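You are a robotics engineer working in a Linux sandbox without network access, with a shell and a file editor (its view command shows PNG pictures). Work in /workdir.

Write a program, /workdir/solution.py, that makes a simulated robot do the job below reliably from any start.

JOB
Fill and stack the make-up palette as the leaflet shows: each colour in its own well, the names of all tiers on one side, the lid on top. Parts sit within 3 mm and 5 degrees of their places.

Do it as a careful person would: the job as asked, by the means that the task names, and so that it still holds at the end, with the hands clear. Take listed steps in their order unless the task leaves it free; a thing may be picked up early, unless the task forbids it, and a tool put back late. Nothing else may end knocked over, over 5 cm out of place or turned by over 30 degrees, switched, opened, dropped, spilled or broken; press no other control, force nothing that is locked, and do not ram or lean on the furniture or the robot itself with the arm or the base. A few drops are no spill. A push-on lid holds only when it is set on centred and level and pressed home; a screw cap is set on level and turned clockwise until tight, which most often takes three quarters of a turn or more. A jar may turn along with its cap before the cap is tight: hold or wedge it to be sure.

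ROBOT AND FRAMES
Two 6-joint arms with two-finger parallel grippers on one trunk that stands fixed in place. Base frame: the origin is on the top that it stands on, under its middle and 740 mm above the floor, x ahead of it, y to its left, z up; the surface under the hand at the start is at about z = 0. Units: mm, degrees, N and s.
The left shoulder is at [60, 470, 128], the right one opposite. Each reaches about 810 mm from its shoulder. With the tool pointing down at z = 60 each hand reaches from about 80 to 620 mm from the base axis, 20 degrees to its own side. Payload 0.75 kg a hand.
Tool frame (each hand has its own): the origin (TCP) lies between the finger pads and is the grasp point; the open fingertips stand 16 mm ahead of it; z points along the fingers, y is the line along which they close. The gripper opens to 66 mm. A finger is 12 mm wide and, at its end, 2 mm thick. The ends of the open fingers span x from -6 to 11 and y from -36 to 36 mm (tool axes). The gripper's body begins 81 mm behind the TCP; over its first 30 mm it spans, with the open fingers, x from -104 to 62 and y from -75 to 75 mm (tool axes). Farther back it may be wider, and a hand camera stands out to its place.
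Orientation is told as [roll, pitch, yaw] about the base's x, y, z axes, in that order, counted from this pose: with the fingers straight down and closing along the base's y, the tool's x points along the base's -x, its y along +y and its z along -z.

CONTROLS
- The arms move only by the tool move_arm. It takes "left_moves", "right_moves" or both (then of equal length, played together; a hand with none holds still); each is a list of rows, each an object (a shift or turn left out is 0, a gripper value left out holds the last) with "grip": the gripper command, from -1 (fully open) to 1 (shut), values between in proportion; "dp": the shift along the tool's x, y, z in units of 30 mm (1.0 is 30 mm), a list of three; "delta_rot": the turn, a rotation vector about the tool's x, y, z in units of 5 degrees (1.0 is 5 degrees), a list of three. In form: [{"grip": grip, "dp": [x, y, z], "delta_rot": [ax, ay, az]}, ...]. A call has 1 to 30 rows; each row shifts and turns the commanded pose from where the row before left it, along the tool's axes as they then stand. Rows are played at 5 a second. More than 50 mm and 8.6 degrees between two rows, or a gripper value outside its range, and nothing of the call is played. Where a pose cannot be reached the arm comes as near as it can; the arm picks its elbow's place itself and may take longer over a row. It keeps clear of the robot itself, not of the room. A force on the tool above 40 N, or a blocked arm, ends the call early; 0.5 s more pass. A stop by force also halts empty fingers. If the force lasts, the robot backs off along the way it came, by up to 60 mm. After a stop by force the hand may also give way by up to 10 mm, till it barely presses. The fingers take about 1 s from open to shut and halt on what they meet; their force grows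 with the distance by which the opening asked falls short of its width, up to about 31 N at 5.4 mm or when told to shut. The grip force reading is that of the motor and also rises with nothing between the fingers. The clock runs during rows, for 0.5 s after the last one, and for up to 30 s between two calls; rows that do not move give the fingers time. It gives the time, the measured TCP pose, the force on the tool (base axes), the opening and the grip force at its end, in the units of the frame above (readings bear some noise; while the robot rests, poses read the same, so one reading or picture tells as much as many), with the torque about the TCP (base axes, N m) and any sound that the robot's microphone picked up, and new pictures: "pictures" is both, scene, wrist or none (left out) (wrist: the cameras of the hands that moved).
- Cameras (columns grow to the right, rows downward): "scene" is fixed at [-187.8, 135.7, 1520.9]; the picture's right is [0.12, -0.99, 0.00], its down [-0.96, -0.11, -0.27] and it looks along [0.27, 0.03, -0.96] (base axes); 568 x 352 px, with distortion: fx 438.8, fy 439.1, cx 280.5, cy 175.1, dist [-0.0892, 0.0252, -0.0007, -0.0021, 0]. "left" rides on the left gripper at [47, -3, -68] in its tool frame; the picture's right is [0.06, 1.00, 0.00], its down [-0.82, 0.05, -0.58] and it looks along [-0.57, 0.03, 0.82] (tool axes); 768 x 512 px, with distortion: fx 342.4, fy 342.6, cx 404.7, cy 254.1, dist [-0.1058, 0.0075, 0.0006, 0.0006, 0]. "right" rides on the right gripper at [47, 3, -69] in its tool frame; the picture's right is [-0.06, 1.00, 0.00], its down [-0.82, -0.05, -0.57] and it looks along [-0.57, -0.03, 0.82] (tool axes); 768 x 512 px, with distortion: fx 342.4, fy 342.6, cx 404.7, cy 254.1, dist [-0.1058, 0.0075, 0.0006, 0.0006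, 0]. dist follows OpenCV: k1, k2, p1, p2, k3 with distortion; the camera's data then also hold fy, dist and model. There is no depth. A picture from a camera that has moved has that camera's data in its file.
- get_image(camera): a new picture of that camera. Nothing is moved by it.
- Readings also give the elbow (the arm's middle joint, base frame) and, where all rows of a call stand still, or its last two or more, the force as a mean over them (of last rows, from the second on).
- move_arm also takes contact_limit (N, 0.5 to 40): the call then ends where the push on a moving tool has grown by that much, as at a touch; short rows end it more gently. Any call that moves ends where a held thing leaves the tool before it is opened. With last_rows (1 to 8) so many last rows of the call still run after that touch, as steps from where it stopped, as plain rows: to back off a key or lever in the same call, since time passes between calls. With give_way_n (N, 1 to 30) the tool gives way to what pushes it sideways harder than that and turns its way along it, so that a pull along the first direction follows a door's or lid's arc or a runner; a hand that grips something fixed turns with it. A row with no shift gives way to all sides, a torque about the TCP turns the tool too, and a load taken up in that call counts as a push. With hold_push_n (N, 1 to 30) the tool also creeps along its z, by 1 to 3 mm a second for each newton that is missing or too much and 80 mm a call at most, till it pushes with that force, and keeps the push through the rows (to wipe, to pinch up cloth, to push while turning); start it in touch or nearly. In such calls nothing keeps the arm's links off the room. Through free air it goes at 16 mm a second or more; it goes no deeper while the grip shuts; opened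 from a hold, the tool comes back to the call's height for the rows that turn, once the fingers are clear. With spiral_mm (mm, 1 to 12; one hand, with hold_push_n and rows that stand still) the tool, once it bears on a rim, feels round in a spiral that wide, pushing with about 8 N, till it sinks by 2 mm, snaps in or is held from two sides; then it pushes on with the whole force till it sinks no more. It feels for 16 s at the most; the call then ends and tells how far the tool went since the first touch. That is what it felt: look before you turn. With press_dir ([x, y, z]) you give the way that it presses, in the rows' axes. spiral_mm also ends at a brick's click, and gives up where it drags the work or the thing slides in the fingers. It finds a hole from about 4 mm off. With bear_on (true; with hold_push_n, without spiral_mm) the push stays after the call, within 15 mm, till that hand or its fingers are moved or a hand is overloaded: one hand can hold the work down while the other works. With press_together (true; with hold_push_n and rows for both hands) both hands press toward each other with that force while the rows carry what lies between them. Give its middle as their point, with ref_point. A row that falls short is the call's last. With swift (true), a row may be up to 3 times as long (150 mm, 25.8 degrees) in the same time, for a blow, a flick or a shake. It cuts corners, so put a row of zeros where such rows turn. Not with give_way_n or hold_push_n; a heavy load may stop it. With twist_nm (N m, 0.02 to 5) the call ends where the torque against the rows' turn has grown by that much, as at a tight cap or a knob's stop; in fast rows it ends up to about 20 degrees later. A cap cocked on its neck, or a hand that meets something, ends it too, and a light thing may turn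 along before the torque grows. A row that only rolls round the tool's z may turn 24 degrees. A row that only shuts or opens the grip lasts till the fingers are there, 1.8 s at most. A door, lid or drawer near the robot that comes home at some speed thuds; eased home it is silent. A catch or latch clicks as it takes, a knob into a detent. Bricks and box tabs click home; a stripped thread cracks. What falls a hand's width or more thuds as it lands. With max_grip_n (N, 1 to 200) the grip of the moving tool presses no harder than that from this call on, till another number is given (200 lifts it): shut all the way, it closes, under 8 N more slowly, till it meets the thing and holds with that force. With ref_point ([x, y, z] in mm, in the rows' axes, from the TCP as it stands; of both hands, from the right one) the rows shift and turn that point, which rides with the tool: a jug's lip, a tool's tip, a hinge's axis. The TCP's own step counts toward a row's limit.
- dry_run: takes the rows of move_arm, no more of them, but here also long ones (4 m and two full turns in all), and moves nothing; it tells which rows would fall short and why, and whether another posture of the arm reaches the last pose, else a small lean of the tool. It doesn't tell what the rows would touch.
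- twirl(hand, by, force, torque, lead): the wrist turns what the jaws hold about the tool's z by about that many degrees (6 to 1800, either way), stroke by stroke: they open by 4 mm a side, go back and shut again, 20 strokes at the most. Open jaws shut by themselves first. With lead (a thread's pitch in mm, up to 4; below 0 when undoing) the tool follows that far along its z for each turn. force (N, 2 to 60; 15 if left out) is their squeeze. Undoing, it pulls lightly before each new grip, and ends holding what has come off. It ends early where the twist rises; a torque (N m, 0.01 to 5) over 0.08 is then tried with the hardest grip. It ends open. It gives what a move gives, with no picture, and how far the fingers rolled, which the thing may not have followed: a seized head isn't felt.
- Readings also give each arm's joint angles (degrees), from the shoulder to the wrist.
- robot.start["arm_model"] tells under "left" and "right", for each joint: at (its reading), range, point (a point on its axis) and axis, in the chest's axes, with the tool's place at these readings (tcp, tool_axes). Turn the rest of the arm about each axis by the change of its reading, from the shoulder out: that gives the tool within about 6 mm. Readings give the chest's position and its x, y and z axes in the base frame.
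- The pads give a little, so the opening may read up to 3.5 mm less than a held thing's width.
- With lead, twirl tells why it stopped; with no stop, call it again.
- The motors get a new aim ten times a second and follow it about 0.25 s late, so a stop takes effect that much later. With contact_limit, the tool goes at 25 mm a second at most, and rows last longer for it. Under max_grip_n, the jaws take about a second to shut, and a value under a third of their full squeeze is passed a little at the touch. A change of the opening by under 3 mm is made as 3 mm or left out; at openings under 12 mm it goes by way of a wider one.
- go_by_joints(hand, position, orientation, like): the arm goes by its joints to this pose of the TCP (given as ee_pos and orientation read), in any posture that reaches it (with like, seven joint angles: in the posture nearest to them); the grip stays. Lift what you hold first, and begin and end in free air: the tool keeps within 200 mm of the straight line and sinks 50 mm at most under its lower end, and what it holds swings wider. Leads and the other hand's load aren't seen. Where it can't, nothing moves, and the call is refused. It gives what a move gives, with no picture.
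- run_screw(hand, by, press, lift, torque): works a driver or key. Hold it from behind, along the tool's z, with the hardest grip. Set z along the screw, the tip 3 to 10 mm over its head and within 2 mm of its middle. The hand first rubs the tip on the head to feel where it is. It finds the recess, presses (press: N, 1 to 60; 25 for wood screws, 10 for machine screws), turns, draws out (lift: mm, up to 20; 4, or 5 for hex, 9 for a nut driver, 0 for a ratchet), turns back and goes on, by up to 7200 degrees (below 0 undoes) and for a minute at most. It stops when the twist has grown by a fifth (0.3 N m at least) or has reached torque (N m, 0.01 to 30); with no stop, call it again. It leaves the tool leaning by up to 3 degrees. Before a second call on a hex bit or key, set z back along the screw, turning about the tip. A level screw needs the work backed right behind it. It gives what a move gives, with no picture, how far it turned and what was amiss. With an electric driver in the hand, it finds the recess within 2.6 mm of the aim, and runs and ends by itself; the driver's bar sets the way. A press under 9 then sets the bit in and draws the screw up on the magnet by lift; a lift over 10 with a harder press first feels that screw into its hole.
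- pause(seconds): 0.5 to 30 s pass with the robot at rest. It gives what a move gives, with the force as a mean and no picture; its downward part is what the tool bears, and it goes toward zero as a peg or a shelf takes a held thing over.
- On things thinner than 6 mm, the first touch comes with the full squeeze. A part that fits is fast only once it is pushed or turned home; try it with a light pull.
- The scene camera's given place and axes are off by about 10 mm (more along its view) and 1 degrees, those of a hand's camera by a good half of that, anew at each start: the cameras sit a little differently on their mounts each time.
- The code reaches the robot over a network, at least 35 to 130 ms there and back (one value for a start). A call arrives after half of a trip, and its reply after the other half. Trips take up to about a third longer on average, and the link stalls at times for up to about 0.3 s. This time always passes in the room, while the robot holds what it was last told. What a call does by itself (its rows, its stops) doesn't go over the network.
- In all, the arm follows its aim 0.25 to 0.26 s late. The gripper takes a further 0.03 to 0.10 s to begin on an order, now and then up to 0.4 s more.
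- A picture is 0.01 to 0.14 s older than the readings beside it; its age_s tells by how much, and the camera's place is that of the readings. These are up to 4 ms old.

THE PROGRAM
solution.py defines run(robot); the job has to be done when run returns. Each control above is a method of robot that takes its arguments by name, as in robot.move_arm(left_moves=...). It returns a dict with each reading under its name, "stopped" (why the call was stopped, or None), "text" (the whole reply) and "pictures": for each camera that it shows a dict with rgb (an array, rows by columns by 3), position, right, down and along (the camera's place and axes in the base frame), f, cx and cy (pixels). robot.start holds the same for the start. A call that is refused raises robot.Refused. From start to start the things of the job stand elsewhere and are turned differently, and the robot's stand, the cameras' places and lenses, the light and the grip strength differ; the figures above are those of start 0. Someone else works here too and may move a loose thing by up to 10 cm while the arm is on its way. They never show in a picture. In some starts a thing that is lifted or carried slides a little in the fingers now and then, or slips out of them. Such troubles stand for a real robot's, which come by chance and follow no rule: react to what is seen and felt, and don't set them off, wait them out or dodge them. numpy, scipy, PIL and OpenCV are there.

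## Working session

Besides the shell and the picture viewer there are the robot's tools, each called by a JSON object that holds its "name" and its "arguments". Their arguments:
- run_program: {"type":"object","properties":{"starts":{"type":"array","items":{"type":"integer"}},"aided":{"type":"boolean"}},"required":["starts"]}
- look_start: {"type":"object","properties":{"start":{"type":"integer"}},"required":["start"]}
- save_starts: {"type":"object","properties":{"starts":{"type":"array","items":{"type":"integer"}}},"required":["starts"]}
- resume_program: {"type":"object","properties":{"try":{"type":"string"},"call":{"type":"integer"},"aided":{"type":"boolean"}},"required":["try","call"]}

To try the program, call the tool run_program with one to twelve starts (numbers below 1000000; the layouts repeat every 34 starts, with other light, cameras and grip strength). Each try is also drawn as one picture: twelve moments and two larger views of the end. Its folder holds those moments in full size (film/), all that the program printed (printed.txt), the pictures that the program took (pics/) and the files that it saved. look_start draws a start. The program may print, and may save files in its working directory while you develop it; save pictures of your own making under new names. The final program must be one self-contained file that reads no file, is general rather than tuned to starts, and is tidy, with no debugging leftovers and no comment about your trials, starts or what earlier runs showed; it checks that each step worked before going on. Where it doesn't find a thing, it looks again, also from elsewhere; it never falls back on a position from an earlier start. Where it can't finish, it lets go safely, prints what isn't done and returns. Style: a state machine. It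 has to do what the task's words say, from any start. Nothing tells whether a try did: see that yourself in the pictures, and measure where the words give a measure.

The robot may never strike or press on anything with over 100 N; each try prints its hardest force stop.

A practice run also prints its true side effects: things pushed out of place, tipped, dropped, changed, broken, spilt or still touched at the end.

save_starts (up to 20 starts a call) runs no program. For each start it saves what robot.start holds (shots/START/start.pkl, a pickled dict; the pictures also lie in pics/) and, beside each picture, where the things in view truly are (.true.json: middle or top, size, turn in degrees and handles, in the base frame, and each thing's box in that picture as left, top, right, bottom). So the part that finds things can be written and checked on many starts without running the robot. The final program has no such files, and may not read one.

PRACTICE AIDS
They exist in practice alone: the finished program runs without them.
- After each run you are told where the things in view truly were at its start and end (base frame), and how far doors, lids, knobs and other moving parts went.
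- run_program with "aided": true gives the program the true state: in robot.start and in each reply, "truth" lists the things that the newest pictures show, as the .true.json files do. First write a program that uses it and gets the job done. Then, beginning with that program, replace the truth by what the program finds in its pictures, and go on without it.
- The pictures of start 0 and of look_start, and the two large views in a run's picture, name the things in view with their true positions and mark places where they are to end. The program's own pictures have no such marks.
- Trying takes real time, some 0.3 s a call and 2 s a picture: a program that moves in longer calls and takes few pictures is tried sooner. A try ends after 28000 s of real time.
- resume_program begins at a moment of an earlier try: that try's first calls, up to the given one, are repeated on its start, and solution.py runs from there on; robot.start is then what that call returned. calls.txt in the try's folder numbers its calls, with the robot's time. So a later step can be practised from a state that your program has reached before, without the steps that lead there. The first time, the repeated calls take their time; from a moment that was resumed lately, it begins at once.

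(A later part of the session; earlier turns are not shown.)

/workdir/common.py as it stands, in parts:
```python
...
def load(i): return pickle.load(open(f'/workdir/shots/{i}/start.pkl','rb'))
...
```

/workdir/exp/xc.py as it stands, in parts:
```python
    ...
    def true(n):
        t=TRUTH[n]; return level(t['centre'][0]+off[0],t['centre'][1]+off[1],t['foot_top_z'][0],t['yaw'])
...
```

View /workdir/runs/043_start228/film.png

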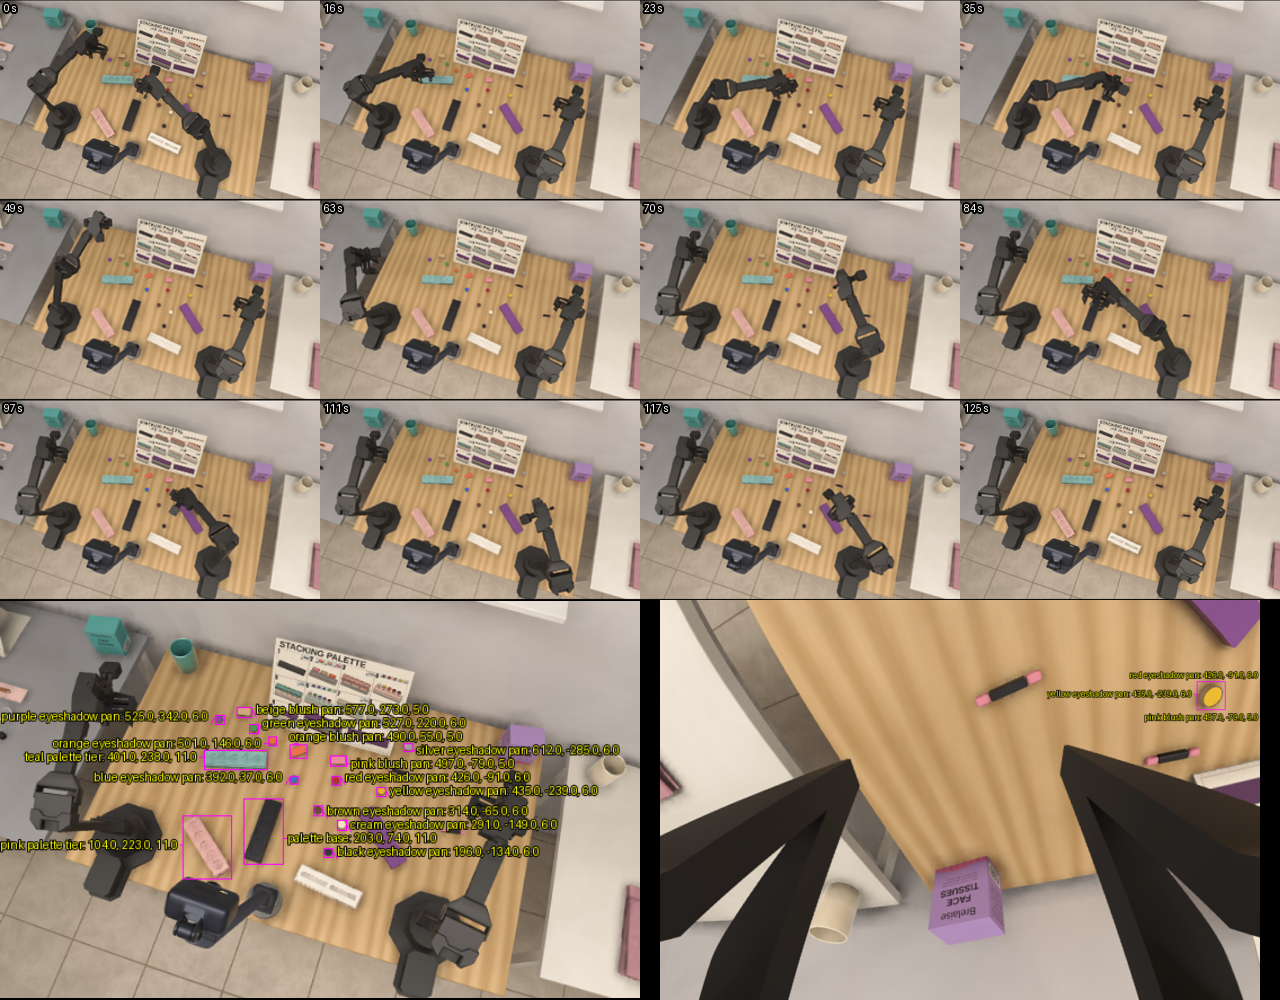

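```bash
cd /workdir && free -m; nproc; cat /sys/fs/cgroup/memory.max /sys/fs/cgroup/memory.peak /sys/fs/cgroup/memory.events 2>/dev/null; dmesg 2>/dev/null | tail -5; cat exp/base.py | head -80; cat runs/043_start228/pics/054_right.json; wc -c runs/043_start228/printed.txt
```

```text
               total        used        free      shared  buff/cache   available
Mem:            3984         370        3597          13         269        3614
Swap:              0           0           0
2
import sys,time,glob; sys.path.insert(0,'/workdir')
from common import load,truth,pickle,montage,bgr,json
for f in sorted(glob.glob('/workdir/src/[a-y]_*.py')): exec(compile(open(f).read(),f,'exec'))
np.set_printoptions(precision=2,suppress=True,linewidth=200)
def tname(n): return n.replace(' eyeshadow','').replace('palette base','base').replace('palette ','').replace('blush pan','blush')
def tpose(t): return level(t['centre'][0],t['centre'][1],t['foot_top_z'][0],t['yaw'])
class FakeArm:
    def __init__(s,h,start):
        s.hand=h; s.offsets=np.zeros(6); s.mount=inv(read_tool(start,h))@read_camera(start['pictures'][h]); s.mount[:3,3]=47,-3*SIDE[h],-68
import __main__
for _n in ("View","Build"): setattr(__main__,_n,globals()[_n])
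def show(v,g=0.8): return (255*(np.ascontiguousarray(v.rgb[...,::-1])/255.)**g).astype(np.uint8)
def calviews(k):
    V=pickle.load(open(f'/workdir/v/cal{k}.pkl','rb'))
    for v in V: v.rgb=v.rgb.astype(np.float32); v.tint=v.tint.astype(np.float32); v.update()
    return V
def readlog(run):
    f=open(glob.glob(f'/workdir/runs/{run}*/log.pk')[0],'rb'); L=[]
    while True:
        try: L.append(pickle.load(f))
        except EOFError: return L
def unpack(r):
    r=dict(r)
    if r.get('pictures'): r['pictures']={c:dict(p,rgb=cv2.imdecode(p['rgb'],1)) for c,p in r['pictures'].items()}
    return r
import os
def surveyed(s,run='015',redo=False):
    L=readlog(f'{run}_start{s}'+'/'*0) if False else [x for x in _log(f'/workdir/runs/{run}_start{s}/log.pk')]
    class R: start=unpack(L[0][2])
    arms={h:Arm(R,h) for h in SIDE}; views=[]; T=dict(truth(s%34)); T={tname(n):t for n,t in T.items()}
    for n,k,r in L[1:]:
        for t in r.get('truth',[]): T[tname(t['name'])]=t
        for h in r.get('pictures') or (): 
            if h in SIDE: views.append(View(arms[h],unpack(r)))
    f=f'/workdir/v/err{s}.pkl'
    if os.path.exists(f) and not redo:
        for h,e in pickle.load(open(f,'rb')).items(): arms[h].adopt(e)
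        for v in views: v.update()
    else:
        fingers=[]
        for a in arms.values():
            V=[v for v in views if v.arm is a]; F=max((FingerOutline(v) for v in V[:4]),key=lambda f:f.quality); e=a.errors; e[6:12]=F.change; a.adopt(e); fingers.append(F)
        for v in views: v.update()
        e=calibrate(list(arms.values()),fingers,views)
        for (h,a),F in zip(arms.items(),fingers): print(s,h,len(e[h]),np.percentile(e[h],[50,90,100]),'F',F.quality.round(2),np.sqrt((F.misfit(a.errors[6:12])**2).mean()).round(2),a.errors)
        pickle.dump({h:a.errors for h,a in arms.items()},open(f,'wb'))
    return arms,views,T
def _log(p):
    f=open(p,'rb')
    while True:
        try: yield pickle.load(f)
        except EOFError: return
STARTS=[3,6,7,8,10,11,12,13]
def top(views,T,z,hx,hy,s=4):
    X,Y=np.meshgrid(np.arange(-hx,hx,1/s),np.arange(hy,-hy,-1/s)); P=carry(T,np.stack([X,Y,X*0+z],-1))
    return [(sample(v.rgb,v.project(P))[...,::-1]*(0.3+0.7*v.shows(v.project(P))[...,None])).astype(np.uint8) for v in views]
def log(*a): print(*a)
def replay(run):
    L=list(_log(f'/workdir/runs/{run}/log.pk'))
    class R: start=unpack(L[0][2])
    arms={h:Arm(R,h) for h in SIDE}
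    f=f'/workdir/v/err_{run}.pkl'
    if os.path.exists(f):
        for h,e in pickle.load(open(f,'rb')).items(): arms[h].adopt(e)
    else:
        views=[]
        for n,k,r in L[1:]:
            views+=[View(arms[h],unpack(r)) for h in (r.get('pictures') or ()) if h in SIDE]
            if len(views)==32: break
        calibrate(list(arms.values()),views)
        pickle.dump({h:a.errors for h,a in arms.items()},open(f,'wb'))
    return L,arms
def viewat(L,arms,i):
    r=L[i][2]; h=[h for h in r['pictures'] if h in SIDE][0]; return View(arms[h],unpack(r))
def truthat(L,i): return {tname(t['name']):t for t in L[i][2].get('truth',[])}
def crop(v,centre,half=70,scale=3,g=0.8,marks=()):
    c=v.project(np.array(centre,float)); M=np.float32([[scale,0,half*scale-c[0]*scale],[0,scale,half*scale-c[1]*scale]])
    im=cv2.warpAffine(show(v,g),M,(2*half*scale,)*2,flags=cv2.INTER_CUBIC)
    for P,col in marks:
        for q in v.project(P): cv2.circle(im,tuple(np.int32(np.round(M@np.r_[q,1]))),1,col,-1)
{"position": [261.0, -593.0, 271.0], "right": [-0.8813, 0.4723, 0.0181], "down": [0.2866, 0.5038, 0.8149], "along": [0.3758, 0.7234, -0.5793], "f": 342.4, "cx": 404.7, "cy": 254.1, "fy": 342.6, "dist": [-0.1058, 0.0075, 0.0006, 0.0006, 0], "model": "radial", "age_s": 0.03}0 runs/043_start228/printed.txt
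```

```bash
cd /workdir && cat src/g_calib.py; sed -n 1,175p src/h_arm.py
```

```text
# ------------------------------------------------------------------------------------- calibration

class Build:
    """How an arm truly stands: the errors of its joint readings, its camera's mount and its foot."""

    SPREAD = np.array([1.0, 0.5, 0.5, 2.5, 2.5, 2.5,  5.0, 5.0, 6.0, 0.5, 0.5, 0.5,  4.0, 4.0, 1.5, 0.4, 0.4])

    def __init__(self, hand, start):
        self.hand = hand
        self.drawn_mount = inv(read_tool(start, hand)) @ read_camera(start["pictures"][hand])
        self.drawn_mount[:3, 3] = 47.0, -3.0 * SIDE[hand], -68.0
        self.adopt(np.zeros(len(self.SPREAD)))

    def adopt(self, errors):
        self.errors = np.array(errors)
        self.mount = self.mount_with(errors[6:12])
        self.foot = shift(*shoulder(self.hand)) @ nudge([*errors[12:], 0]) @ shift(*-shoulder(self.hand))

    def mount_with(self, change):
        return shift(*change[:3]) @ self.drawn_mount @ nudge([0, 0, 0, *change[3:]])

    def true_pose(self, joints):
        return self.foot @ forward(self.hand, joints + self.errors[:6])

    def joints_for(self, tool):
        return inverse(self.hand, inv(self.foot) @ tool) - self.errors[:6]


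class FingerOutline:
    """The edges of the fingers in a picture; they tell how the camera sits on the hand."""

    def __init__(self, view):
        points, tangents = [], []
        for side, edge in zip((-1, 1), view.finger_edges()):
            shares = np.linspace(0.3, 0.93, 10), np.linspace(0.2, 0.8, 6), np.linspace(0.07, 0.9, 10)
            for a, b, share in zip(edge, edge[1:], shares):
                points.append(a + share[:, None] * (b - a))
                tangents.append(np.tile(side * (b - a) / length(b - a), (len(share), 1)))
        self.view, self.points = view, np.vstack(points)
        _, self.normals = image_normals(view, carry(view.tool, self.points), np.vstack(tangents) @ view.tool[:3, :3].T)
        self.change = self._search()
        for reach in (6, 3, 3):
            pixels = self._pixels(self.change)
            offsets, gradients, _ = edge_profiles(view, pixels, self.normals, reach)
            strength, places = peaks_of(offsets, gradients.mean(2))
            self.found = strength.max(1) > 0.4
            self.edges = pixels + places[np.arange(len(pixels)), strength.argmax(1)][:, None] * self.normals
            self.change = solve(lambda x: self.misfit(x) / 0.4, self.change, Build.SPREAD[6:12], width=2)
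        self.quality = np.exp(-self.misfit(self.change) ** 2).sum() / len(self.points)

    def _pixels(self, change):
        return self.view.pixels(carry(inv(self.view.arm.mount_with(change)), self.points))

    def _search(self):
        bright = cv2.GaussianBlur(np.log(self.view.rgb.max(2) + 10), (0, 0), 1.5)
        shifts = np.array(list(itertools.product(np.arange(-16, 16.1), np.arange(-14, 14.1), np.arange(-21, 21.1, 1.5))))
        pixels = self.view.pixels(carry(inv(self.view.arm.drawn_mount), self.points[::2] - shifts[:, None]))
        step = sample(bright, pixels + 3 * self.normals[::2]) - sample(bright, pixels - 3 * self.normals[::2])
        return np.r_[shifts[np.minimum(step, 0.5).sum(1).argmax()], 0, 0, 0]

    def misfit(self, change):
        return ((self._pixels(change) - self.edges) * self.normals).sum(1)[self.found]


def calibrate(arms, views):
    """Fits both arms' errors so that all pictures agree on where the pans lie; tells whether they do."""
    fingers = []
    for arm in arms:
        outlines = [FingerOutline(view) for view in [view for view in views if view.arm is arm][:4]]
        fingers.append(max(outlines, key=lambda outline: outline.quality))
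        arm.adopt(np.r_[arm.errors[:6], fingers[-1].change, arm.errors[12:]])
    for view in views:
        view.update()
    sightings = [(k, pan.names()[0], carry(pan.at(0), [0, 0, ROUND.size[2]]))
                 for k, view in enumerate(views) for pan in pans_in(view) if pan.among_wood()]
    names = sorted({name for _, name, _ in sightings})
    if len(names) < 4:
        return False
    places = []
    for name in names:
        points = np.array([point for _, other, point in sightings if other == name])
        places.append(points[np.minimum(length(points - points[:, None]), 40).sum(1).argmin()])
    in_view = [k for k, _, _ in sightings]
    of_pan = [names.index(name) for _, name, _ in sightings]
    pixels = np.array([views[k].project(point) for k, _, point in sightings])
    size = len(Build.SPREAD)

    def misfit(x):
        for k, arm in enumerate(arms):
            arm.adopt(x[k * size:(k + 1) * size])
        cameras = inv(np.array([view.arm.true_pose(view.joints) @ view.arm.mount for view in views]))[in_view]
        points = (np.array(places) + x[2 * size:].reshape(-1, 2) @ np.eye(3)[:2])[of_pan]
        return views[0].pixels(np.einsum("nij,nj->ni", cameras[:, :3, :3], points) + cameras[:, :3, 3]) - pixels

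    def residuals(x):
        pans = misfit(x).ravel() / 0.5
        return np.concatenate([pans, *(outline.misfit(arm.errors[6:12]) for arm, outline in zip(arms, fingers))])

    x = np.concatenate([arm.errors for arm in arms] + [np.zeros(2 * len(names))])
    for width in (40, 12, 4, 2):
        x = solve(residuals, x, np.r_[Build.SPREAD, Build.SPREAD, [100] * 2 * len(names)], rounds=3, width=width)
    errors = length(misfit(x))
    for view in views:
        view.update()
    log('  calibration', [(np.percentile(errors[[views[k].arm is arm for k in in_view]], [50, 90]), round(f.quality, 2), arm.errors) for arm, f in zip(arms, fingers)])
    return all(sum(views[k].arm is arm and error < 1.5 for k, error in zip(in_view, errors)) >= 20 for arm in arms)


# -------------------------------------------------------------------------------------------- arms

JOINT_RANGE = np.array([(-165, 165), (-95, 68), (17, 168), (-120, 120), (14, 123), (-168, 168)], float)


class Blocked(Exception):
    """A move ended early."""


def in_range(joints):
    """The least distance of any joint from the end of its range."""
    return min((joints - JOINT_RANGE[:, 0]).min(), (JOINT_RANGE[:, 1] - joints).min())


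def lead(joints, pull):
    """By how much the commands have to lead the soft joints; pull is 1 to move one forward, -1 backward."""
    reach = carry(rot(1, joints[1]) @ shift(*UPPER_ARM) @ rot(1, joints[2]), [0, 0, FOREARM])[0]
    sag = np.array([0.0, 0.22 - 0.00335 * reach, -0.3, 0.0, -0.04, 0.0])
    return sag + pull * np.array([0.18, 0.22 + 0.00205 * reach, 0.48, 0.2, 0.29, 0.22])


def berths(hand):
    """The arm's foot and the pole, each with the distance at which a tier can be turned beside it."""
    return (shoulder(hand)[:2], 225.0), (np.zeros(2), 175.0)


def between(hand, start, end):
    """Tool poses from start to end. The wrist goes straight, but round the arm's foot and the pole."""
    def heading(points):
        return np.degrees(np.arctan2(*(points - shoulder(hand)[:2]).T[::-1]))

    def describe(pose):
        yaw, pitch, roll = Rotation.from_matrix((pose @ POINTING_DOWN)[:3, :3]).as_euler("ZYX", degrees=True)
        wrist = carry(pose, [0, 0, -HAND])[:2]
        return np.r_[wrist, pose[2, 3], wrap(yaw - heading(wrist)), pitch, roll]

    dense = np.linspace(describe(start), describe(end), 201)
    yaws, pitches = np.radians([dense[:, 3] + heading(dense[:, :2]), dense[:, 4]])
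    to_tool = -HAND * np.transpose(np.sin(pitches) * [np.cos(yaws), np.sin(yaws)])
    for offset in (0, to_tool):
        for centre, radius in berths(hand):
            out = dense[:, :2] + offset - centre
            least = np.linspace(*np.minimum(length(out[[0, -1]]), radius), len(out))
            dense[:, :2] += out * np.maximum(least / length(out) - 1, 0)[:, None]
    dense[:, 3] += np.unwrap(heading(dense[:, :2]), period=360)
    change = np.diff(dense, axis=0)
    effort = np.r_[0, np.cumsum(np.maximum(length(change[:, :3]) / 40, length(change[:, 3:]) / 7.5) + 1e-9)]
    marks = np.linspace(0, effort[-1], int(np.ceil(effort[-1])) + 1)[1:]
    poses = [tool_pose(row[:3], *row[3:]) for row in np.transpose([np.interp(marks, effort, c) for c in dense.T])]
    return [shift(*HAND * pose[:2, 2]) @ pose for pose in poses]


def row_for(change):
    return {"dp": (change[:3, 3] / 30).tolist(), "delta_rot": (turn_of(change) / 5).tolist()}


class Arm(Build):
    """One arm. Its methods take true tool poses; aim is the pose last commanded, as the robot reads it."""

    EASE = (0.55, 0.25, 0.1, 0.03, 0.0)         # what is left of a move's last step after each of its rows

    def __init__(self, robot, hand):
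        super().__init__(hand, robot.start)
        self.robot, self.reply = robot, robot.start
        self.aim, self.view = read_tool(self.reply, hand), None
        self.cleared = {}
        self.trim = np.zeros((2, 6))            # the sag and the friction that the joints have lately had beyond the usual

    @property
    def joints(self):
        return inverse(self.hand, read_tool(self.reply, self.hand))

    @property
    def tool(self):
        return self.true_pose(self.joints)

    @property
    def opening(self):
        return self.reply[self.hand + "_width"]

    def _command(self, joints, pull=0.0):
        return joints + lead(joints, pull) + self.trim[0] + pull * self.trim[1]

    def anchor(self):
        """Makes the commanded pose known again by commanding the arm to stay where it is."""
        aim = forward(self.hand, self._command(self.joints))
        angles = Rotation.from_matrix((aim @ POINTING_DOWN)[:3, :3]).as_euler("xyz", degrees=True)
        with suppress(self.robot.Refused):
            self.reply = self.robot.go_by_joints(hand=self.hand, position=aim[:3, 3].tolist(), orientation=angles.tolist(),
                                                 like=self.reply[self.hand + "_joint angles"])
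            self.aim = aim

    def _play(self, rows, picture=False, **options):
        for first in range(0, len(rows), 30):
            last = first + 30 >= len(rows)
            self.reply = self.robot.move_arm(**{self.hand + "_moves": rows[first:first + 30]}, **options,
                                             pictures="wrist" if picture and last else "none")
            if self.reply["stopped"]:
                self.aim = read_tool(self.reply, self.hand)
                raise Blocked(self.reply["stopped"])
            if "out of reach" in self.reply["text"]:
                self.aim = forward(self.hand, self._command(self.joints))
                self.anchor()
                raise Blocked("the arm fell short")
        if picture:
            self.view = View(self, self.reply)
        return self.view

    def _rows_to(self, command):
        """Rows that take the commanded pose to these joints."""
        start = inverse(self.hand, self.aim)
        change = inv(self.aim) @ forward(self.hand, command)
        count = int(max(length(change[:3, 3]) / 48, length(turn_of(change)) / 8.3)) + 1
        rows = []
        for joints in np.linspace(start, command, count + 1)[1:]:
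            change, self.aim = inv(self.aim) @ forward(self.hand, joints), forward(self.hand, joints)
            rows.append(row_for(change))
        return rows

    def clears(self, tool):
        """Whether the robot lets the hand take this pose, which it may not near the arm's own foot."""
        out = tool[:2, 3] - shoulder(self.hand)[:2]
        if length(out) > 245:
            return True
        joints = self.joints_for(shift(*-4 * out / length(out)) @ tool)
        key = tuple(joints.round())
        if key not in self.cleared:
            poses = [forward(self.hand, step) for step in np.linspace(inverse(self.hand, self.aim), joints, 7)]
            rows = [row_for(inv(before) @ after) for before, after in zip(poses, poses[1:])]
            short = re.search(r"fall short: row ([\d, ]+)", self.robot.dry_run(**{self.hand + "_moves": rows})["text"])
            self.cleared[key] = not short or str(len(rows)) not in short[1]
        return self.cleared[key]

    def go(self, *poses, picture=False, opening=None, **options):
        """Moves through the poses, leading each joint by its friction, and eases to rest. Gives the latest View."""
        way = [pose for start, end in zip((self.tool, *poses), poses) for pose in between(self.hand, start, end)]
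        path = [self.joints] + [np.clip(self.joints_for(pose), *(JOINT_RANGE + [-1, 1]).T) for pose in way]
        path[-1:] = [path[-1] + rest * (path[-2] - path[-1]) for rest in self.EASE]
        rows, pull = [], np.zeros(6)
        for before, joints in zip(path, path[1:]):
            pull = np.clip(pull + 8 * (joints - before), -1, 1)
            rows += self._rows_to(self._command(joints, pull))
        if opening is not None:
            rows[0]["grip"] = 1 - 2 * opening / FULL_OPENING
        view = self._play(rows + [{}] * 2, picture, **options)
        if not options:
            miss = np.clip(path[-1] - self.joints, -0.6, 0.6) * (np.abs(pull) == 1)
            self.trim += 0.16 * np.array([miss, miss * pull])
        return view

    def grip(self, opening, force=200, picture=False):
        """Takes the strain off the joints, so that the hand stays put, and moves the fingers."""
        rows = self._rows_to(self._command(self.joints)) + [{"grip": 1 - 2 * opening / FULL_OPENING}, {}]
        return self._play(rows, picture, max_grip_n=force)

    def look(self):
        return self._play([{}], True)

    def over(self, tool, height):
        """The pose at a height over another; beside the arm's own foot it also lies a little farther out."""
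        out = tool[:2, 3] - shoulder(self.hand)[:2]
        slant = np.interp(length(out), (150, 180), (0.3, 0.0))
        return shift(*slant * height * out / length(out), height) @ tool

    def rise(self, *heights, **options):
        """Goes up, through these heights over where it is."""
        return self.go(*(self.over(self.tool, height) for height in heights), **options)
```

```bash
cd /workdir && grep -n "\.rgb\|\.free\b\|free" src/*.py | cut -c1-190; sed -n '/def slopes/,$p' src/d_view.py; sed -n '/^class Map/,/^def /p' src/f_find.py
```

```text
src/d_view.py:38:        self.rgb = cv2.GaussianBlur(picture["rgb"].astype(np.float32), (0, 0), 0.7)
src/d_view.py:39:        self.wood = wood_in(self.rgb[::4, ::4])
src/d_view.py:46:        self.free = self._beside_fingers()
src/d_view.py:79:        free = self.free.copy() if screens else self.free
src/d_view.py:82:            cv2.fillConvexPoly(free, cv2.convexHull(np.int32(corners)), 0)
src/d_view.py:83:        return sample(free, pixels) > 0.99
src/d_view.py:87:        root = np.sqrt(self.rgb + 8)
src/d_view.py:93:        return sample(self.rgb, pixels[self.shows(pixels)])
src/d_view.py:117:        free = np.ones(self.rgb.shape[:2], np.float32)
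src/d_view.py:125:            cv2.fillPoly(free, [outline], 0)
src/d_view.py:126:            cv2.polylines(free, [outline], True, 0, 7)
src/d_view.py:127:        free[:2], free[-2:], free[:, :2], free[:, -2:] = 0, 0, 0, 0
src/d_view.py:128:        return free
src/e_edges.py:15:    colours = sum(sample(view.rgb, line + k * sideways) for k in (-1.5, 0, 1.5)) / 3
src/e_edges.py:152:            burnt.extend((sample(view.rgb, pixels).min(1) > CLIPPED) & (shape is TOOLS))
src/e_edges.py:175:    area = np.zeros(view.free.shape, np.uint8)
src/e_edges.py:177:    rows, columns = np.nonzero(cv2.fillConvexPoly(area, cv2.convexHull(np.int32(top)), 1) * view.free)
src/f_find.py:11:        plain = cv2.morphologyEx(np.uint8((slope < limit) & (view.free > 0)), cv2.MORPH_OPEN, np.ones((3, 3)))
src/f_find.py:22:                    yield border, np.median(view.rgb[window][patch > 0], 0)
src/f_find.py:92:    grey = np.log(sample(view.rgb, pixels).mean(2) + 20)
src/f_find.py:112:            self.layers.append((view, near, slant[near] ** 2, sample(view.rgb, pixels[shown])))
src/g_calib.py:56:        bright = cv2.GaussianBlur(np.log(self.view.rgb.max(2) + 10), (0, 0), 1.5)
src/i_table.py:142:            rgb, shown = sample(view.rgb, pixels), view.shows(pixels, [*screens, *hidden])
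src/j_plan.py:46:    """How a part is moved: the arm, its grasp, and the part's turn on its seat or on a free spot."""
src/j_plan.py:97:    def free_spots(self, name, count):
src/j_plan.py:114:        """The plan that takes a part to its seat, or first to a free spot where it can be gripped anew."""
src/j_plan.py:119:            for spot in self.free_spots(name, 6):
src/j_plan.py:126:        """The plan that takes a part to a free spot before the growing palette hems it in; None if there is no need."""
src/j_plan.py:135:        for spot in self.free_spots(name, 10):
src/z_job.py:386:        """Returns the part to where it was taken from or, if that was not the bare table, to a free spot."""
src/z_job.py:392:            spots = [free @ rot(2, turn) for free in self.planner.free_spots(self.name, 6) for turn in range(0, 360, self.shape.step)]
src/z_job.py:393:            spot = min(spots, key=lambda free: self.hindrance(free @ inv(self.held)), default=spot)
    def slopes(self):
        """How steeply the colour changes at each pixel."""
        root = np.sqrt(self.rgb + 8)
        return np.sqrt((cv2.Sobel(root, -1, 1, 0) ** 2 + cv2.Sobel(root, -1, 0, 1) ** 2).sum(2)) / 8

    def colours(self, points):
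        """The colours of those points that are in sight."""
        pixels = self.project(points)
        return sample(self.rgb, pixels[self.shows(pixels)])

    def tint(self, rgb, expected):
        """Colours relative to the table; clipped channels are filled in as the expected tint would have them."""
        logs, like = np.log(rgb + 4) - self.wood, np.float32(expected) @ np.linalg.inv(TO_TINT)
        clipped = rgb > CLIPPED
        light = np.maximum((logs - like).max(-1), np.where(clipped.all(-1), 0, -9))
        return np.where(clipped, like + light[..., None], logs) @ TO_TINT

    def gap(self, rgb, colour):
        """How unlike a part's colour these are; 1 is about as far as light and shade take them."""
        shade, glare = np.float32(colour).reshape(-1, 3)[[0, -1]]
        leeway = np.float32([0.4, 0.08, 0.11]) + np.float32([0, 0.17, 0.17]) * np.abs(shade + glare) / 2
        gap, span = (self.tint(rgb, glare) - shade) / leeway, (glare - shade) / leeway
        return length(gap - np.clip(gap @ span / (span @ span + 1e-6), 0, 1)[..., None] * span)

    def is_wood(self, rgb):
        return np.all(np.abs(self.tint(rgb, (0, 0, 0)) - (-0.12, 0.015, 0.01)) < (0.53, 0.075, 0.13), -1) & (rgb[..., 2] < CLIPPED)

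    def finger_edges(self):
        return [(FINGER_EDGE + [0, self.opening / 2, 0]) * [1, side, 1] for side in (-1, 1)]

    def _beside_fingers(self):
        """1 where the picture shows the room, 0 where it shows the gripper."""
        free = np.ones(self.rgb.shape[:2], np.float32)
        for side, (root, tip, heel, foot) in zip((-1, 1), self.finger_edges()):
            hump = np.array([28.5, side * (self.opening / 2 + 14), -41.0])
            corners = [hump + [0, side * 30, 0], hump, root, tip, heel, foot + 0.5 * (foot - heel)]
            line = np.concatenate([np.linspace(a, b, 6) for a, b in zip(corners, corners[1:])])
            line = self.pixels(carry(inv(self.arm.mount), line))
            rim = self.centre[0] + side * 600
            outline = np.int32(np.round([[rim, line[0, 1]], *line, [line[-1, 0], 900], [rim, 900]]))
            cv2.fillPoly(free, [outline], 0)
            cv2.polylines(free, [outline], True, 0, 7)
        free[:2], free[-2:], free[:, :2], free[:, -2:] = 0, 0, 0, 0
        return free
class Map:
    """What several pictures show on a level plane, cell by cell."""

    CELL = 3.0

    def __init__(self, views, z, low=(-90.0, -640.0), high=(780.0, 780.0)):
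        self.low = np.array(low)
        xs, ys = (np.arange(a, b, self.CELL) for a, b in zip(low, high))
        self.points = np.stack(np.broadcast_arrays(xs[None], ys[:, None], z), -1)
        self.layers = []
        for view in views:
            slant = (view.camera[2, 3] - z) / length(self.points - view.camera[:3, 3])
            near = slant > 0.35
            pixels = view.project(self.points[near])
            shown = view.shows(pixels)
            near[near] = shown
            self.layers.append((view, near, slant[near] ** 2, sample(view.rgb, pixels[shown])))

    def votes(self, test):
        """From -1 where no picture passes the test to 1 where all do; 0 where none shows the cell."""
        votes, weights = np.zeros((2, *self.points.shape[:2]), np.float32)
        for view, cells, weight, rgb in self.layers:
            votes[cells] += np.where(test(view, rgb), weight, -weight)
            weights[cells] += weight
        return votes / (weights + 0.02)

    def coloured(self, colour):
        return self.votes(lambda view, rgb: (view.gap(rgb, colour) < 1.3) & ~view.is_wood(rgb))

    def places(self, name, count):
        """The best few places for a slab or an applicator: (score, x, y, yaw)."""
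        own, wood = self.coloured(PALETTE[name][1]), self.votes(View.is_wood)
        if shape_of(name) is APPLICATOR:
            return self._match([(own, (0, 0), (20, 4.6), 0.3), (self.coloured(SPONGE), (28, 99), (38, 4.6), 0.4),
                                (own, (42, 9), (48, 15), -0.15), (wood, (42, 9), (48, 15), 0.15)], 51, 5.0, count)
        return self._match([(own, (0, 0), (99, 26), 0.5),
                            (own, (103, 30), (112, 39), -0.25), (wood, (103, 30), (112, 39), 0.25)], 120, 3.0, count)

    def _match(self, frames, reach, step, count):
        """frames are votes, the inner and outer half sizes of the area in which they count, and a weight."""
        grid = np.meshgrid(*[np.arange(-reach, reach + 1, self.CELL)] * 2)
        best, yaws = np.full((2, *self.points.shape[:2]), -1.0)
        for yaw in np.arange(0, 180, step):
            along, across = np.abs(np.einsum("ij,jkl->ikl", rot(2, -yaw)[:2, :2], grid))
            score = 0
            for votes, inner, outer, weight in frames:
                kernel = np.float32((along < outer[0]) & (across < outer[1]) & ~((along < inner[0]) & (across < inner[1])))
                score = score + cv2.filter2D(votes, -1, kernel * weight / kernel.sum(), borderType=cv2.BORDER_CONSTANT)
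            yaws[score > best] = yaw
            best = np.maximum(best, score)
        found = []
        for _ in range(count):
            cell = np.unravel_index(best.argmax(), best.shape)
            found.append((best[cell], *self.points[cell][:2], yaws[cell]))
            best[length(self.points - self.points[cell]) < reach / 3] = -1
        return found
```

```bash
cd /workdir && grep -n -v "move_arm$" runs/043_start227/calls.txt | grep -v "dry_run\|go_by_joints" | head -20 | cut -c1-200; sed -n 1,3p runs/043_start227/calls.txt; ls runs/043_start227/film; python3 - <<'E'
import json,glob
f=sorted(glob.glob('/workdir/shots/0/pics/*.true.json')+glob.glob('/workdir/shots/0/*.true.json'))[0]
print(f, json.dumps(json.load(open(f)))[:500])
E
```

```text
1 0.8 s go_by_joints
2 3.8 s move_arm
3 4.5 s go_by_joints
00_0s.png
01_42s.png
02_83s.png
03_109s.png
04_191s.png
05_268s.png
06_372s.png
07_521s.png
08_723s.png
09_846s.png
10_992s.png
11_1130s.png
/workdir/shots/0/pics/000_left.true.json {"time_s": 0.0, "things": [{"name": "palette base", "centre": [325.0, 150.0, 11.0], "size": [200.0, 54.0, 21.0], "yaw": -90.0, "tilt": 0, "foot_top_z": [0.0, 21.0], "box": [97, -9, 310, 89]}, {"name": "pink blush pan", "centre": [421.0, 58.0, 5.0], "size": [48.0, 30.0, 11.0], "yaw": -94.0, "tilt": 0, "foot_top_z": [0.0, 11.0], "box": [124, 112, 175, 149]}, {"name": "beige blush pan", "centre": [358.0, 487.0, 5.0], "size": [48.0, 30.0, 11.0], "yaw": -21.0, "tilt": 0, "foot_top_z": [0.0, 11.0], "b
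```

```bash
cd /workdir && ls runs/043_start227/pics/*.png | wc -l; rm -f v/a.png; cat > exp/sheet.py <<'E'
import sys,glob,cv2,numpy as np,json
run,a,b=sys.argv[1],int(sys.argv[2]),int(sys.argv[3]); w=int(sys.argv[4]) if len(sys.argv)>4 else 256
F=sorted(glob.glob(f'/workdir/runs/{run}/pics/*.png'))[a:b]; ims=[]
for k,f in enumerate(F):
    im=cv2.resize(cv2.imread(f),(w,w*2//3),interpolation=cv2.INTER_AREA); p=json.load(open(f[:-4]+'.json'))['position']
    cv2.putText(im,f"{a+k} {f.split('/')[-1][:5]} {p[0]:.0f},{p[1]:.0f},{p[2]:.0f}",(2,12),0,0.42,(255,255,255),1); ims.append(im)
n=1536//w
while len(ims)%n: ims.append(ims[0]*0)
cv2.imwrite('/workdir/v/a.png',np.vstack([np.hstack(ims[i:i+n]) for i in range(0,len(ims),n)]))
E
python3 exp/sheet.py 043_start227 68 110
```

```text
206
```

View /workdir/v/a.png

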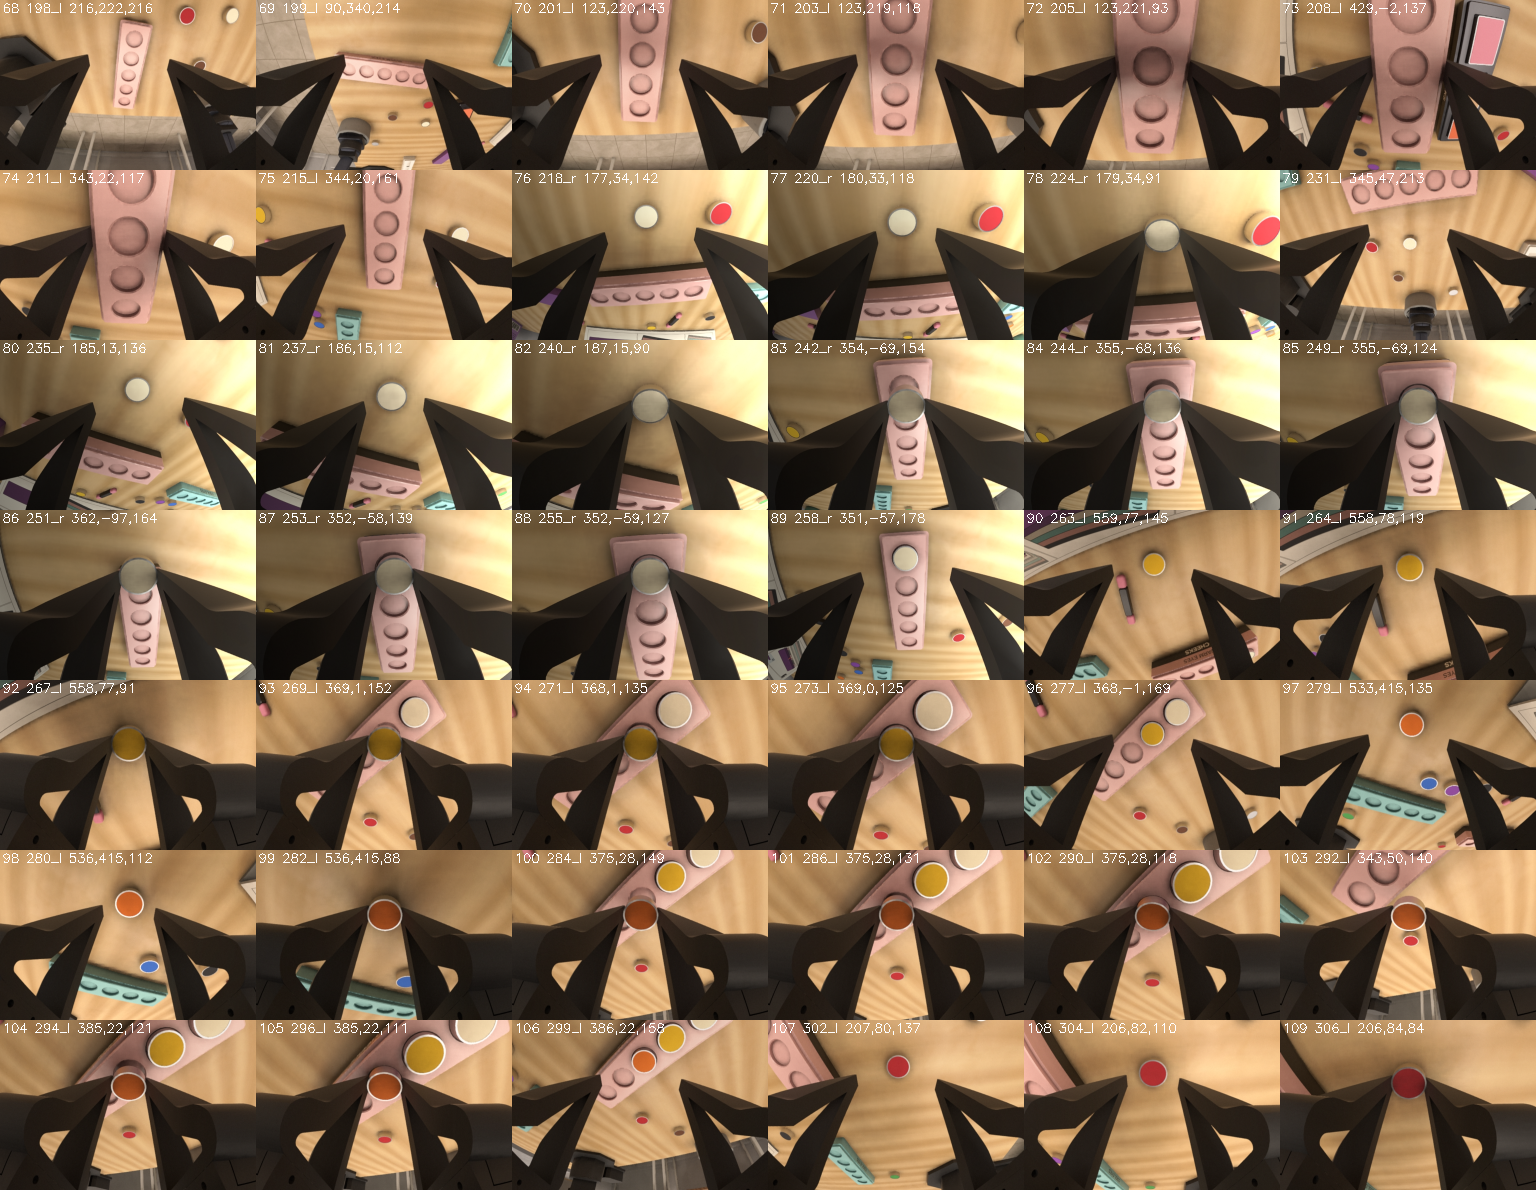

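```bash
cd /workdir && sed -n 150,182p runs/043_start227/calls.txt | paste - - - ; cat mk.sh; cat exp/devtail.py | head -50
```

```text
150 316.8 s dry_run	151 316.8 s dry_run	152 316.9 s dry_run
153 316.9 s dry_run	154 317.0 s dry_run	155 317.1 s dry_run
156 317.1 s dry_run	157 317.2 s dry_run	158 321.9 s move_arm
159 324.2 s move_arm	160 326.2 s move_arm	161 328.1 s move_arm
162 330.2 s move_arm	163 331.4 s move_arm	164 333.6 s move_arm
165 333.6 s dry_run	166 340.2 s move_arm	167 345.2 s move_arm
168 347.7 s go_by_joints	169 353.6 s move_arm	170 355.8 s move_arm
171 357.9 s move_arm	172 359.7 s move_arm	173 362.0 s move_arm
174 368.6 s move_arm	175 372.4 s move_arm	176 374.9 s move_arm
177 376.8 s move_arm	178 379.0 s move_arm	179 380.7 s move_arm
180 382.9 s move_arm	181 384.9 s move_arm	182 385.7 s go_by_joints
#!/bin/bash
# mk.sh [experiment file]  -> solution.py with the dev harness; mk.sh final -> tidy program
cd /workdir
if [ "$1" = final ]; then cat src/*.py | grep -v '^ *log(' > solution.py
elif [ -n "$1" ]; then cat src/*.py "$@" exp/devtail.py > solution.py
else cat src/*.py exp/devtail.py > solution.py; fi
python -m py_compile solution.py

# ===== development harness =====
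import pickle as _pickle, sys as _sys, time as _time, traceback as _tb
class _Rec:
    def __init__(s,robot):
        s._r=robot; s.start=robot.start; s.Refused=robot.Refused; s.f=open('log.pk','wb'); s.n=0; s.put('start',{},robot.start)
    def put(s,name,k,r):
        d=dict(r); s.last=r
        if d.get('pictures'): d['pictures']={c:dict(p,rgb=cv2.imencode('.png',p['rgb'])[1]) for c,p in d['pictures'].items()}
        _pickle.dump((name,k,d),s.f); s.f.flush()
    def __getattr__(s,name):
        def call(**k):
            try: r=getattr(s._r,name)(**k)
            except s.Refused as e: s.put(name,k,{'refused':str(e)}); s.n+=1; print('  REFUSED',name,e); raise
            s.n+=1; s.put(name,k,r)
            if r.get('stopped'): print('  STOPPED',s.n,r['stopped'])
            return r
        return call
def _tname(n): return n.replace(' eyeshadow','').replace('palette base','base').replace('palette ','').replace('blush pan','blush')
def _truth(r): return {_tname(t['name']):t for t in r.get('truth',[])}
def log(*a): print(*a)
def _true(job):
    T=[(_tname(t['name']),t) for t in REC.last.get('truth',[])]; n=job.name
    if not T: return ''
    tier=place_of(n)[0]; tp=lambda t: level(*t['centre'][:2],t['foot_top_z'][0],t['yaw'])
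    own=[t for k,t in T if k==n or ('applicator' in k and 'applicator' in n) or ('lid' in k and n=='lid')]; under=[t for k,t in T if k==tier]
    if not own or not under: return 'TRUE?'
    d,t=min(((inv(tp(under[0])@place_of(n)[1])@tp(t),t) for t in own),key=lambda e:length(e[0][:3,3])); return f'TRUE {d[:3,3].round(1)} yaw {yaw_of(d):.0f} tilt {t["tilt"]}'
_run=run
def run(robot):
    np.set_printoptions(precision=2,suppress=True,linewidth=200)
    old=_sys.stdout; _sys.stdout=open('out.txt','w',buffering=1); t0=_time.time(); rec=_Rec(robot); globals()['REC']=rec
    try: _run(rec)
    except Exception: _tb.print_exc(file=_sys.stdout); print(_tb.format_exc()[-600:],file=old)
    _sys.stdout=old; print('calls',rec.n,'real',round(_time.time()-t0)); print(open('out.txt').read()[-200:])
```

```bash
cd /workdir && cp solution.py v/final_043.py && cat > solution.py <<'E'
def run(robot):
    print(robot.start["text"][:1100])
E
```

```text
(no output)
```

{"name": "resume_program", "arguments": {"try": "043_start227", "call": 163}}

```text
start 227: the program ran to its end; ended at 331 s after 0 calls; force stops 0; side effects: none; picture: runs/044_start227/film.png
truly, at the start (base frame, mm): palette base middle [332.0, 48.0, 11.0], turned 102.0 degrees; pink blush pan middle [224.0, -27.0, 5.0], turned -105.0 degrees; beige blush pan middle [515.0, 317.0, 5.0], turned 14.0 degrees; orange blush pan middle [432.0, 443.0, 5.0], turned -12.0 degrees; pink palette tier middle [138.0, 286.0, 11.0], turned 173.0 degrees; cream eyeshadow pan middle [222.0, 39.0, 6.0], turned -85.0 degrees; yellow eyeshadow pan middle [527.0, 83.0, 6.0], turned -105.0 degrees; orange eyeshadow pan middle [497.0, 393.0, 6.0], turned 97.0 degrees; red eyeshadow pan middle [207.0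, 125.0, 6.0], turned 57.0 degrees; brown eyeshadow pan middle [116.0, 69.0, 6.0], turned 167.0 degrees; teal palette tier middle [355.0, 353.0, 11.0], turned -86.0 degrees; silver eyeshadow pan middle [63.0, -94.0, 6.0], turned -33.0 degrees; green eyeshadow pan middle [256.0, 423.0, 6.0], turned 123.0 degrees; blue eyeshadow pan middle [430.0, 325.0, 6.0], turned -101.0 degrees; purple eyeshadow pan middle [435.0, 281.0, 6.0], turned -90.0 degrees; black eyeshadow pan middle [464.0, 232.0, 6.0], turned -132.0 degrees
truly, at the end (base frame, mm): palette base middle [332.0, 48.0, 11.0], turned 102.0 degrees; pink blush pan middle [345.0, -10.0, 21.0], turned -77.0 degrees; beige blush pan middle [332.0, 48.0, 21.0], turned 102.0 degrees; orange blush pan middle [319.0, 106.0, 21.0], turned -78.0 degrees; pink palette tier middle [90.0, 218.0, 11.0], turned 174.0 degrees; cream eyeshadow pan middle [222.0, 39.0, 6.0], turned -85.0 degrees; yellow eyeshadow pan middle [527.0, 83.0, 6.0], turned -105.0 degrees; orange eyeshadow pan middle [497.0, 393.0, 6.0], turned 97.0 degrees; red eyeshadow pan middle [207.0, 125.0, 6.0], turned 57.0 degrees; brown eyeshadow pan middle [116.0, 69.0, 6.0], turned 167.0 degrees; teal palette tier middle [355.0, 353.0, 11.0], turned -86.0 degrees; silver eyeshadow pan middle [63.0, -94.0, 6.0], turned -33.0 degrees; green eyeshadow pan middle [256.0, 423.0, 6.0], turned 123.0 degrees; blue eyeshadow pan middle [430.0, 325.0, 6.0], turned -101.0 degrees; purple eyeshadow pan middle [435.0, 281.0, 6.0], turned -90.0 degrees; black eyeshadow pan middle [464.0, 232.0, 6.0], turned -132.0 degrees
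time_s: 331.4
left_ee_pos: [97.3, 220.6, 47.5]
left_orientation: [1.1, -0.6, -3.8]
left_contact_force: [0.0, -0.6, -1.6]
left_mean force: [-0.19, -0.03, -2.23]
left_wrist_torque: [0.14, 0.03, 0.02]
left_width: 0.0
left_grasp_force: 25.4
left_joint angles: [82.2, -7.4, 0.0, 135.8, -1.0, 52.7, 78.9]
left_elbow: [63.0, 450.2, 432.9]
right_ee_pos: [307.8, -520.1, 257.3]
right_orientation: [-0.3, 1.5, -11.8]
right_contact_force: [-0.2, -0.7, 0.9]
right_mean force: [-0.23, -0.12, -0.27]
right_wrist_torque: [0.0, -0.04, -0.01]
right_width: 66.0
right_grasp_force: 0.1
right_joint angles: [-11.2, -18.9, 0.0, 104.0, -0.3, 96.5, 0.6]
right_elbow: [20.0, -461.9, 431.1]
left joints allow a turn about the tool's z of: [250.0, -90.0]
chest position: [0.1, 0.1, 128.0]
chest axes: [[1.0, 0.0, 0.0], [0.0, 1.0, 0.0], [0.0, 0.0, 1.0]]
```

{"name": "resume_program", "arguments": {"try": "043_start227", "call": 162}}

```text
start 227: the program ran to its end; ended at 330 s after 0 calls; force stops 0; side effects: none; picture: runs/045_start227/film.png
truly, at the start (base frame, mm): palette base middle [332.0, 48.0, 11.0], turned 102.0 degrees; pink blush pan middle [224.0, -27.0, 5.0], turned -105.0 degrees; beige blush pan middle [515.0, 317.0, 5.0], turned 14.0 degrees; orange blush pan middle [432.0, 443.0, 5.0], turned -12.0 degrees; pink palette tier middle [138.0, 286.0, 11.0], turned 173.0 degrees; cream eyeshadow pan middle [222.0, 39.0, 6.0], turned -85.0 degrees; yellow eyeshadow pan middle [527.0, 83.0, 6.0], turned -105.0 degrees; orange eyeshadow pan middle [497.0, 393.0, 6.0], turned 97.0 degrees; red eyeshadow pan middle [207.0, 125.0, 6.0], turned 57.0 degrees; brown eyeshadow pan middle [116.0, 69.0, 6.0], turned 167.0 degrees; teal palette tier middle [355.0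, 353.0, 11.0], turned -86.0 degrees; silver eyeshadow pan middle [63.0, -94.0, 6.0], turned -33.0 degrees; green eyeshadow pan middle [256.0, 423.0, 6.0], turned 123.0 degrees; blue eyeshadow pan middle [430.0, 325.0, 6.0], turned -101.0 degrees; purple eyeshadow pan middle [435.0, 281.0, 6.0], turned -90.0 degrees; black eyeshadow pan middle [464.0, 232.0, 6.0], turned -132.0 degrees
truly, at the end (base frame, mm): palette base middle [332.0, 48.0, 11.0], turned 102.0 degrees; pink blush pan middle [345.0, -10.0, 21.0], turned -77.0 degrees; beige blush pan middle [332.0, 48.0, 21.0], turned 102.0 degrees; orange blush pan middle [319.0, 106.0, 21.0], turned -78.0 degrees; pink palette tier middle [90.0, 218.0, 11.0], turned 174.0 degrees; cream eyeshadow pan middle [222.0, 39.0, 6.0], turned -85.0 degrees; yellow eyeshadow pan middle [527.0, 83.0, 6.0], turned -105.0 degrees; orange eyeshadow pan middle [497.0, 393.0, 6.0], turned 97.0 degrees; red eyeshadow pan middle [207.0, 125.0, 6.0], turned 57.0 degrees; brown eyeshadow pan middle [116.0, 69.0, 6.0], turned 167.0 degrees; teal palette tier middle [355.0, 353.0, 11.0], turned -86.0 degrees; silver eyeshadow pan middle [63.0, -94.0, 6.0], turned -33.0 degrees; green eyeshadow pan middle [256.0, 423.0, 6.0], turned 123.0 degrees; blue eyeshadow pan middle [430.0, 325.0, 6.0], turned -101.0 degrees; purple eyeshadow pan middle [435.0, 281.0, 6.0], turned -90.0 degrees; black eyeshadow pan middle [464.0, 232.0, 6.0], turned -132.0 degrees
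time_s: 330.2
left_ee_pos: [97.2, 220.8, 47.2]
left_orientation: [1.1, -0.6, -3.8]
left_contact_force: [-0.5, -0.2, 0.4]
left_wrist_torque: [0.02, -0.02, -0.05]
left_width: 20.5
left_grasp_force: 0.0
left_joint angles: [82.2, -7.4, 0.0, 135.8, -1.0, 52.6, 79.0]
left_elbow: [63.0, 450.0, 432.9]
right_ee_pos: [307.7, -519.9, 257.1]
right_orientation: [-0.3, 1.5, -11.8]
right_contact_force: [-0.2, 0.4, 0.1]
right_wrist_torque: [-0.01, -0.03, 0.04]
right_width: 66.0
right_grasp_force: 0.1
right_joint angles: [-11.2, -18.9, 0.0, 104.0, -0.3, 96.5, 0.6]
right_elbow: [19.9, -462.1, 431.0]
left joints allow a turn about the tool's z of: [250.0, -90.0]
chest position: [0.1, 0.1, 128.0]
chest axes: [[1.0, 0.0, 0.0], [0.0, 1.0, 0.0], [0.0, 0.0, 1.0]]
stopped in row 6 (left hand): the held thing left the tool; the commanded pose is now the measured one
```

```bash
cd /workdir && cp v/final_043.py solution.py; ls runs | tail -3
```

```text
043_start236
044_start227
045_start227
```

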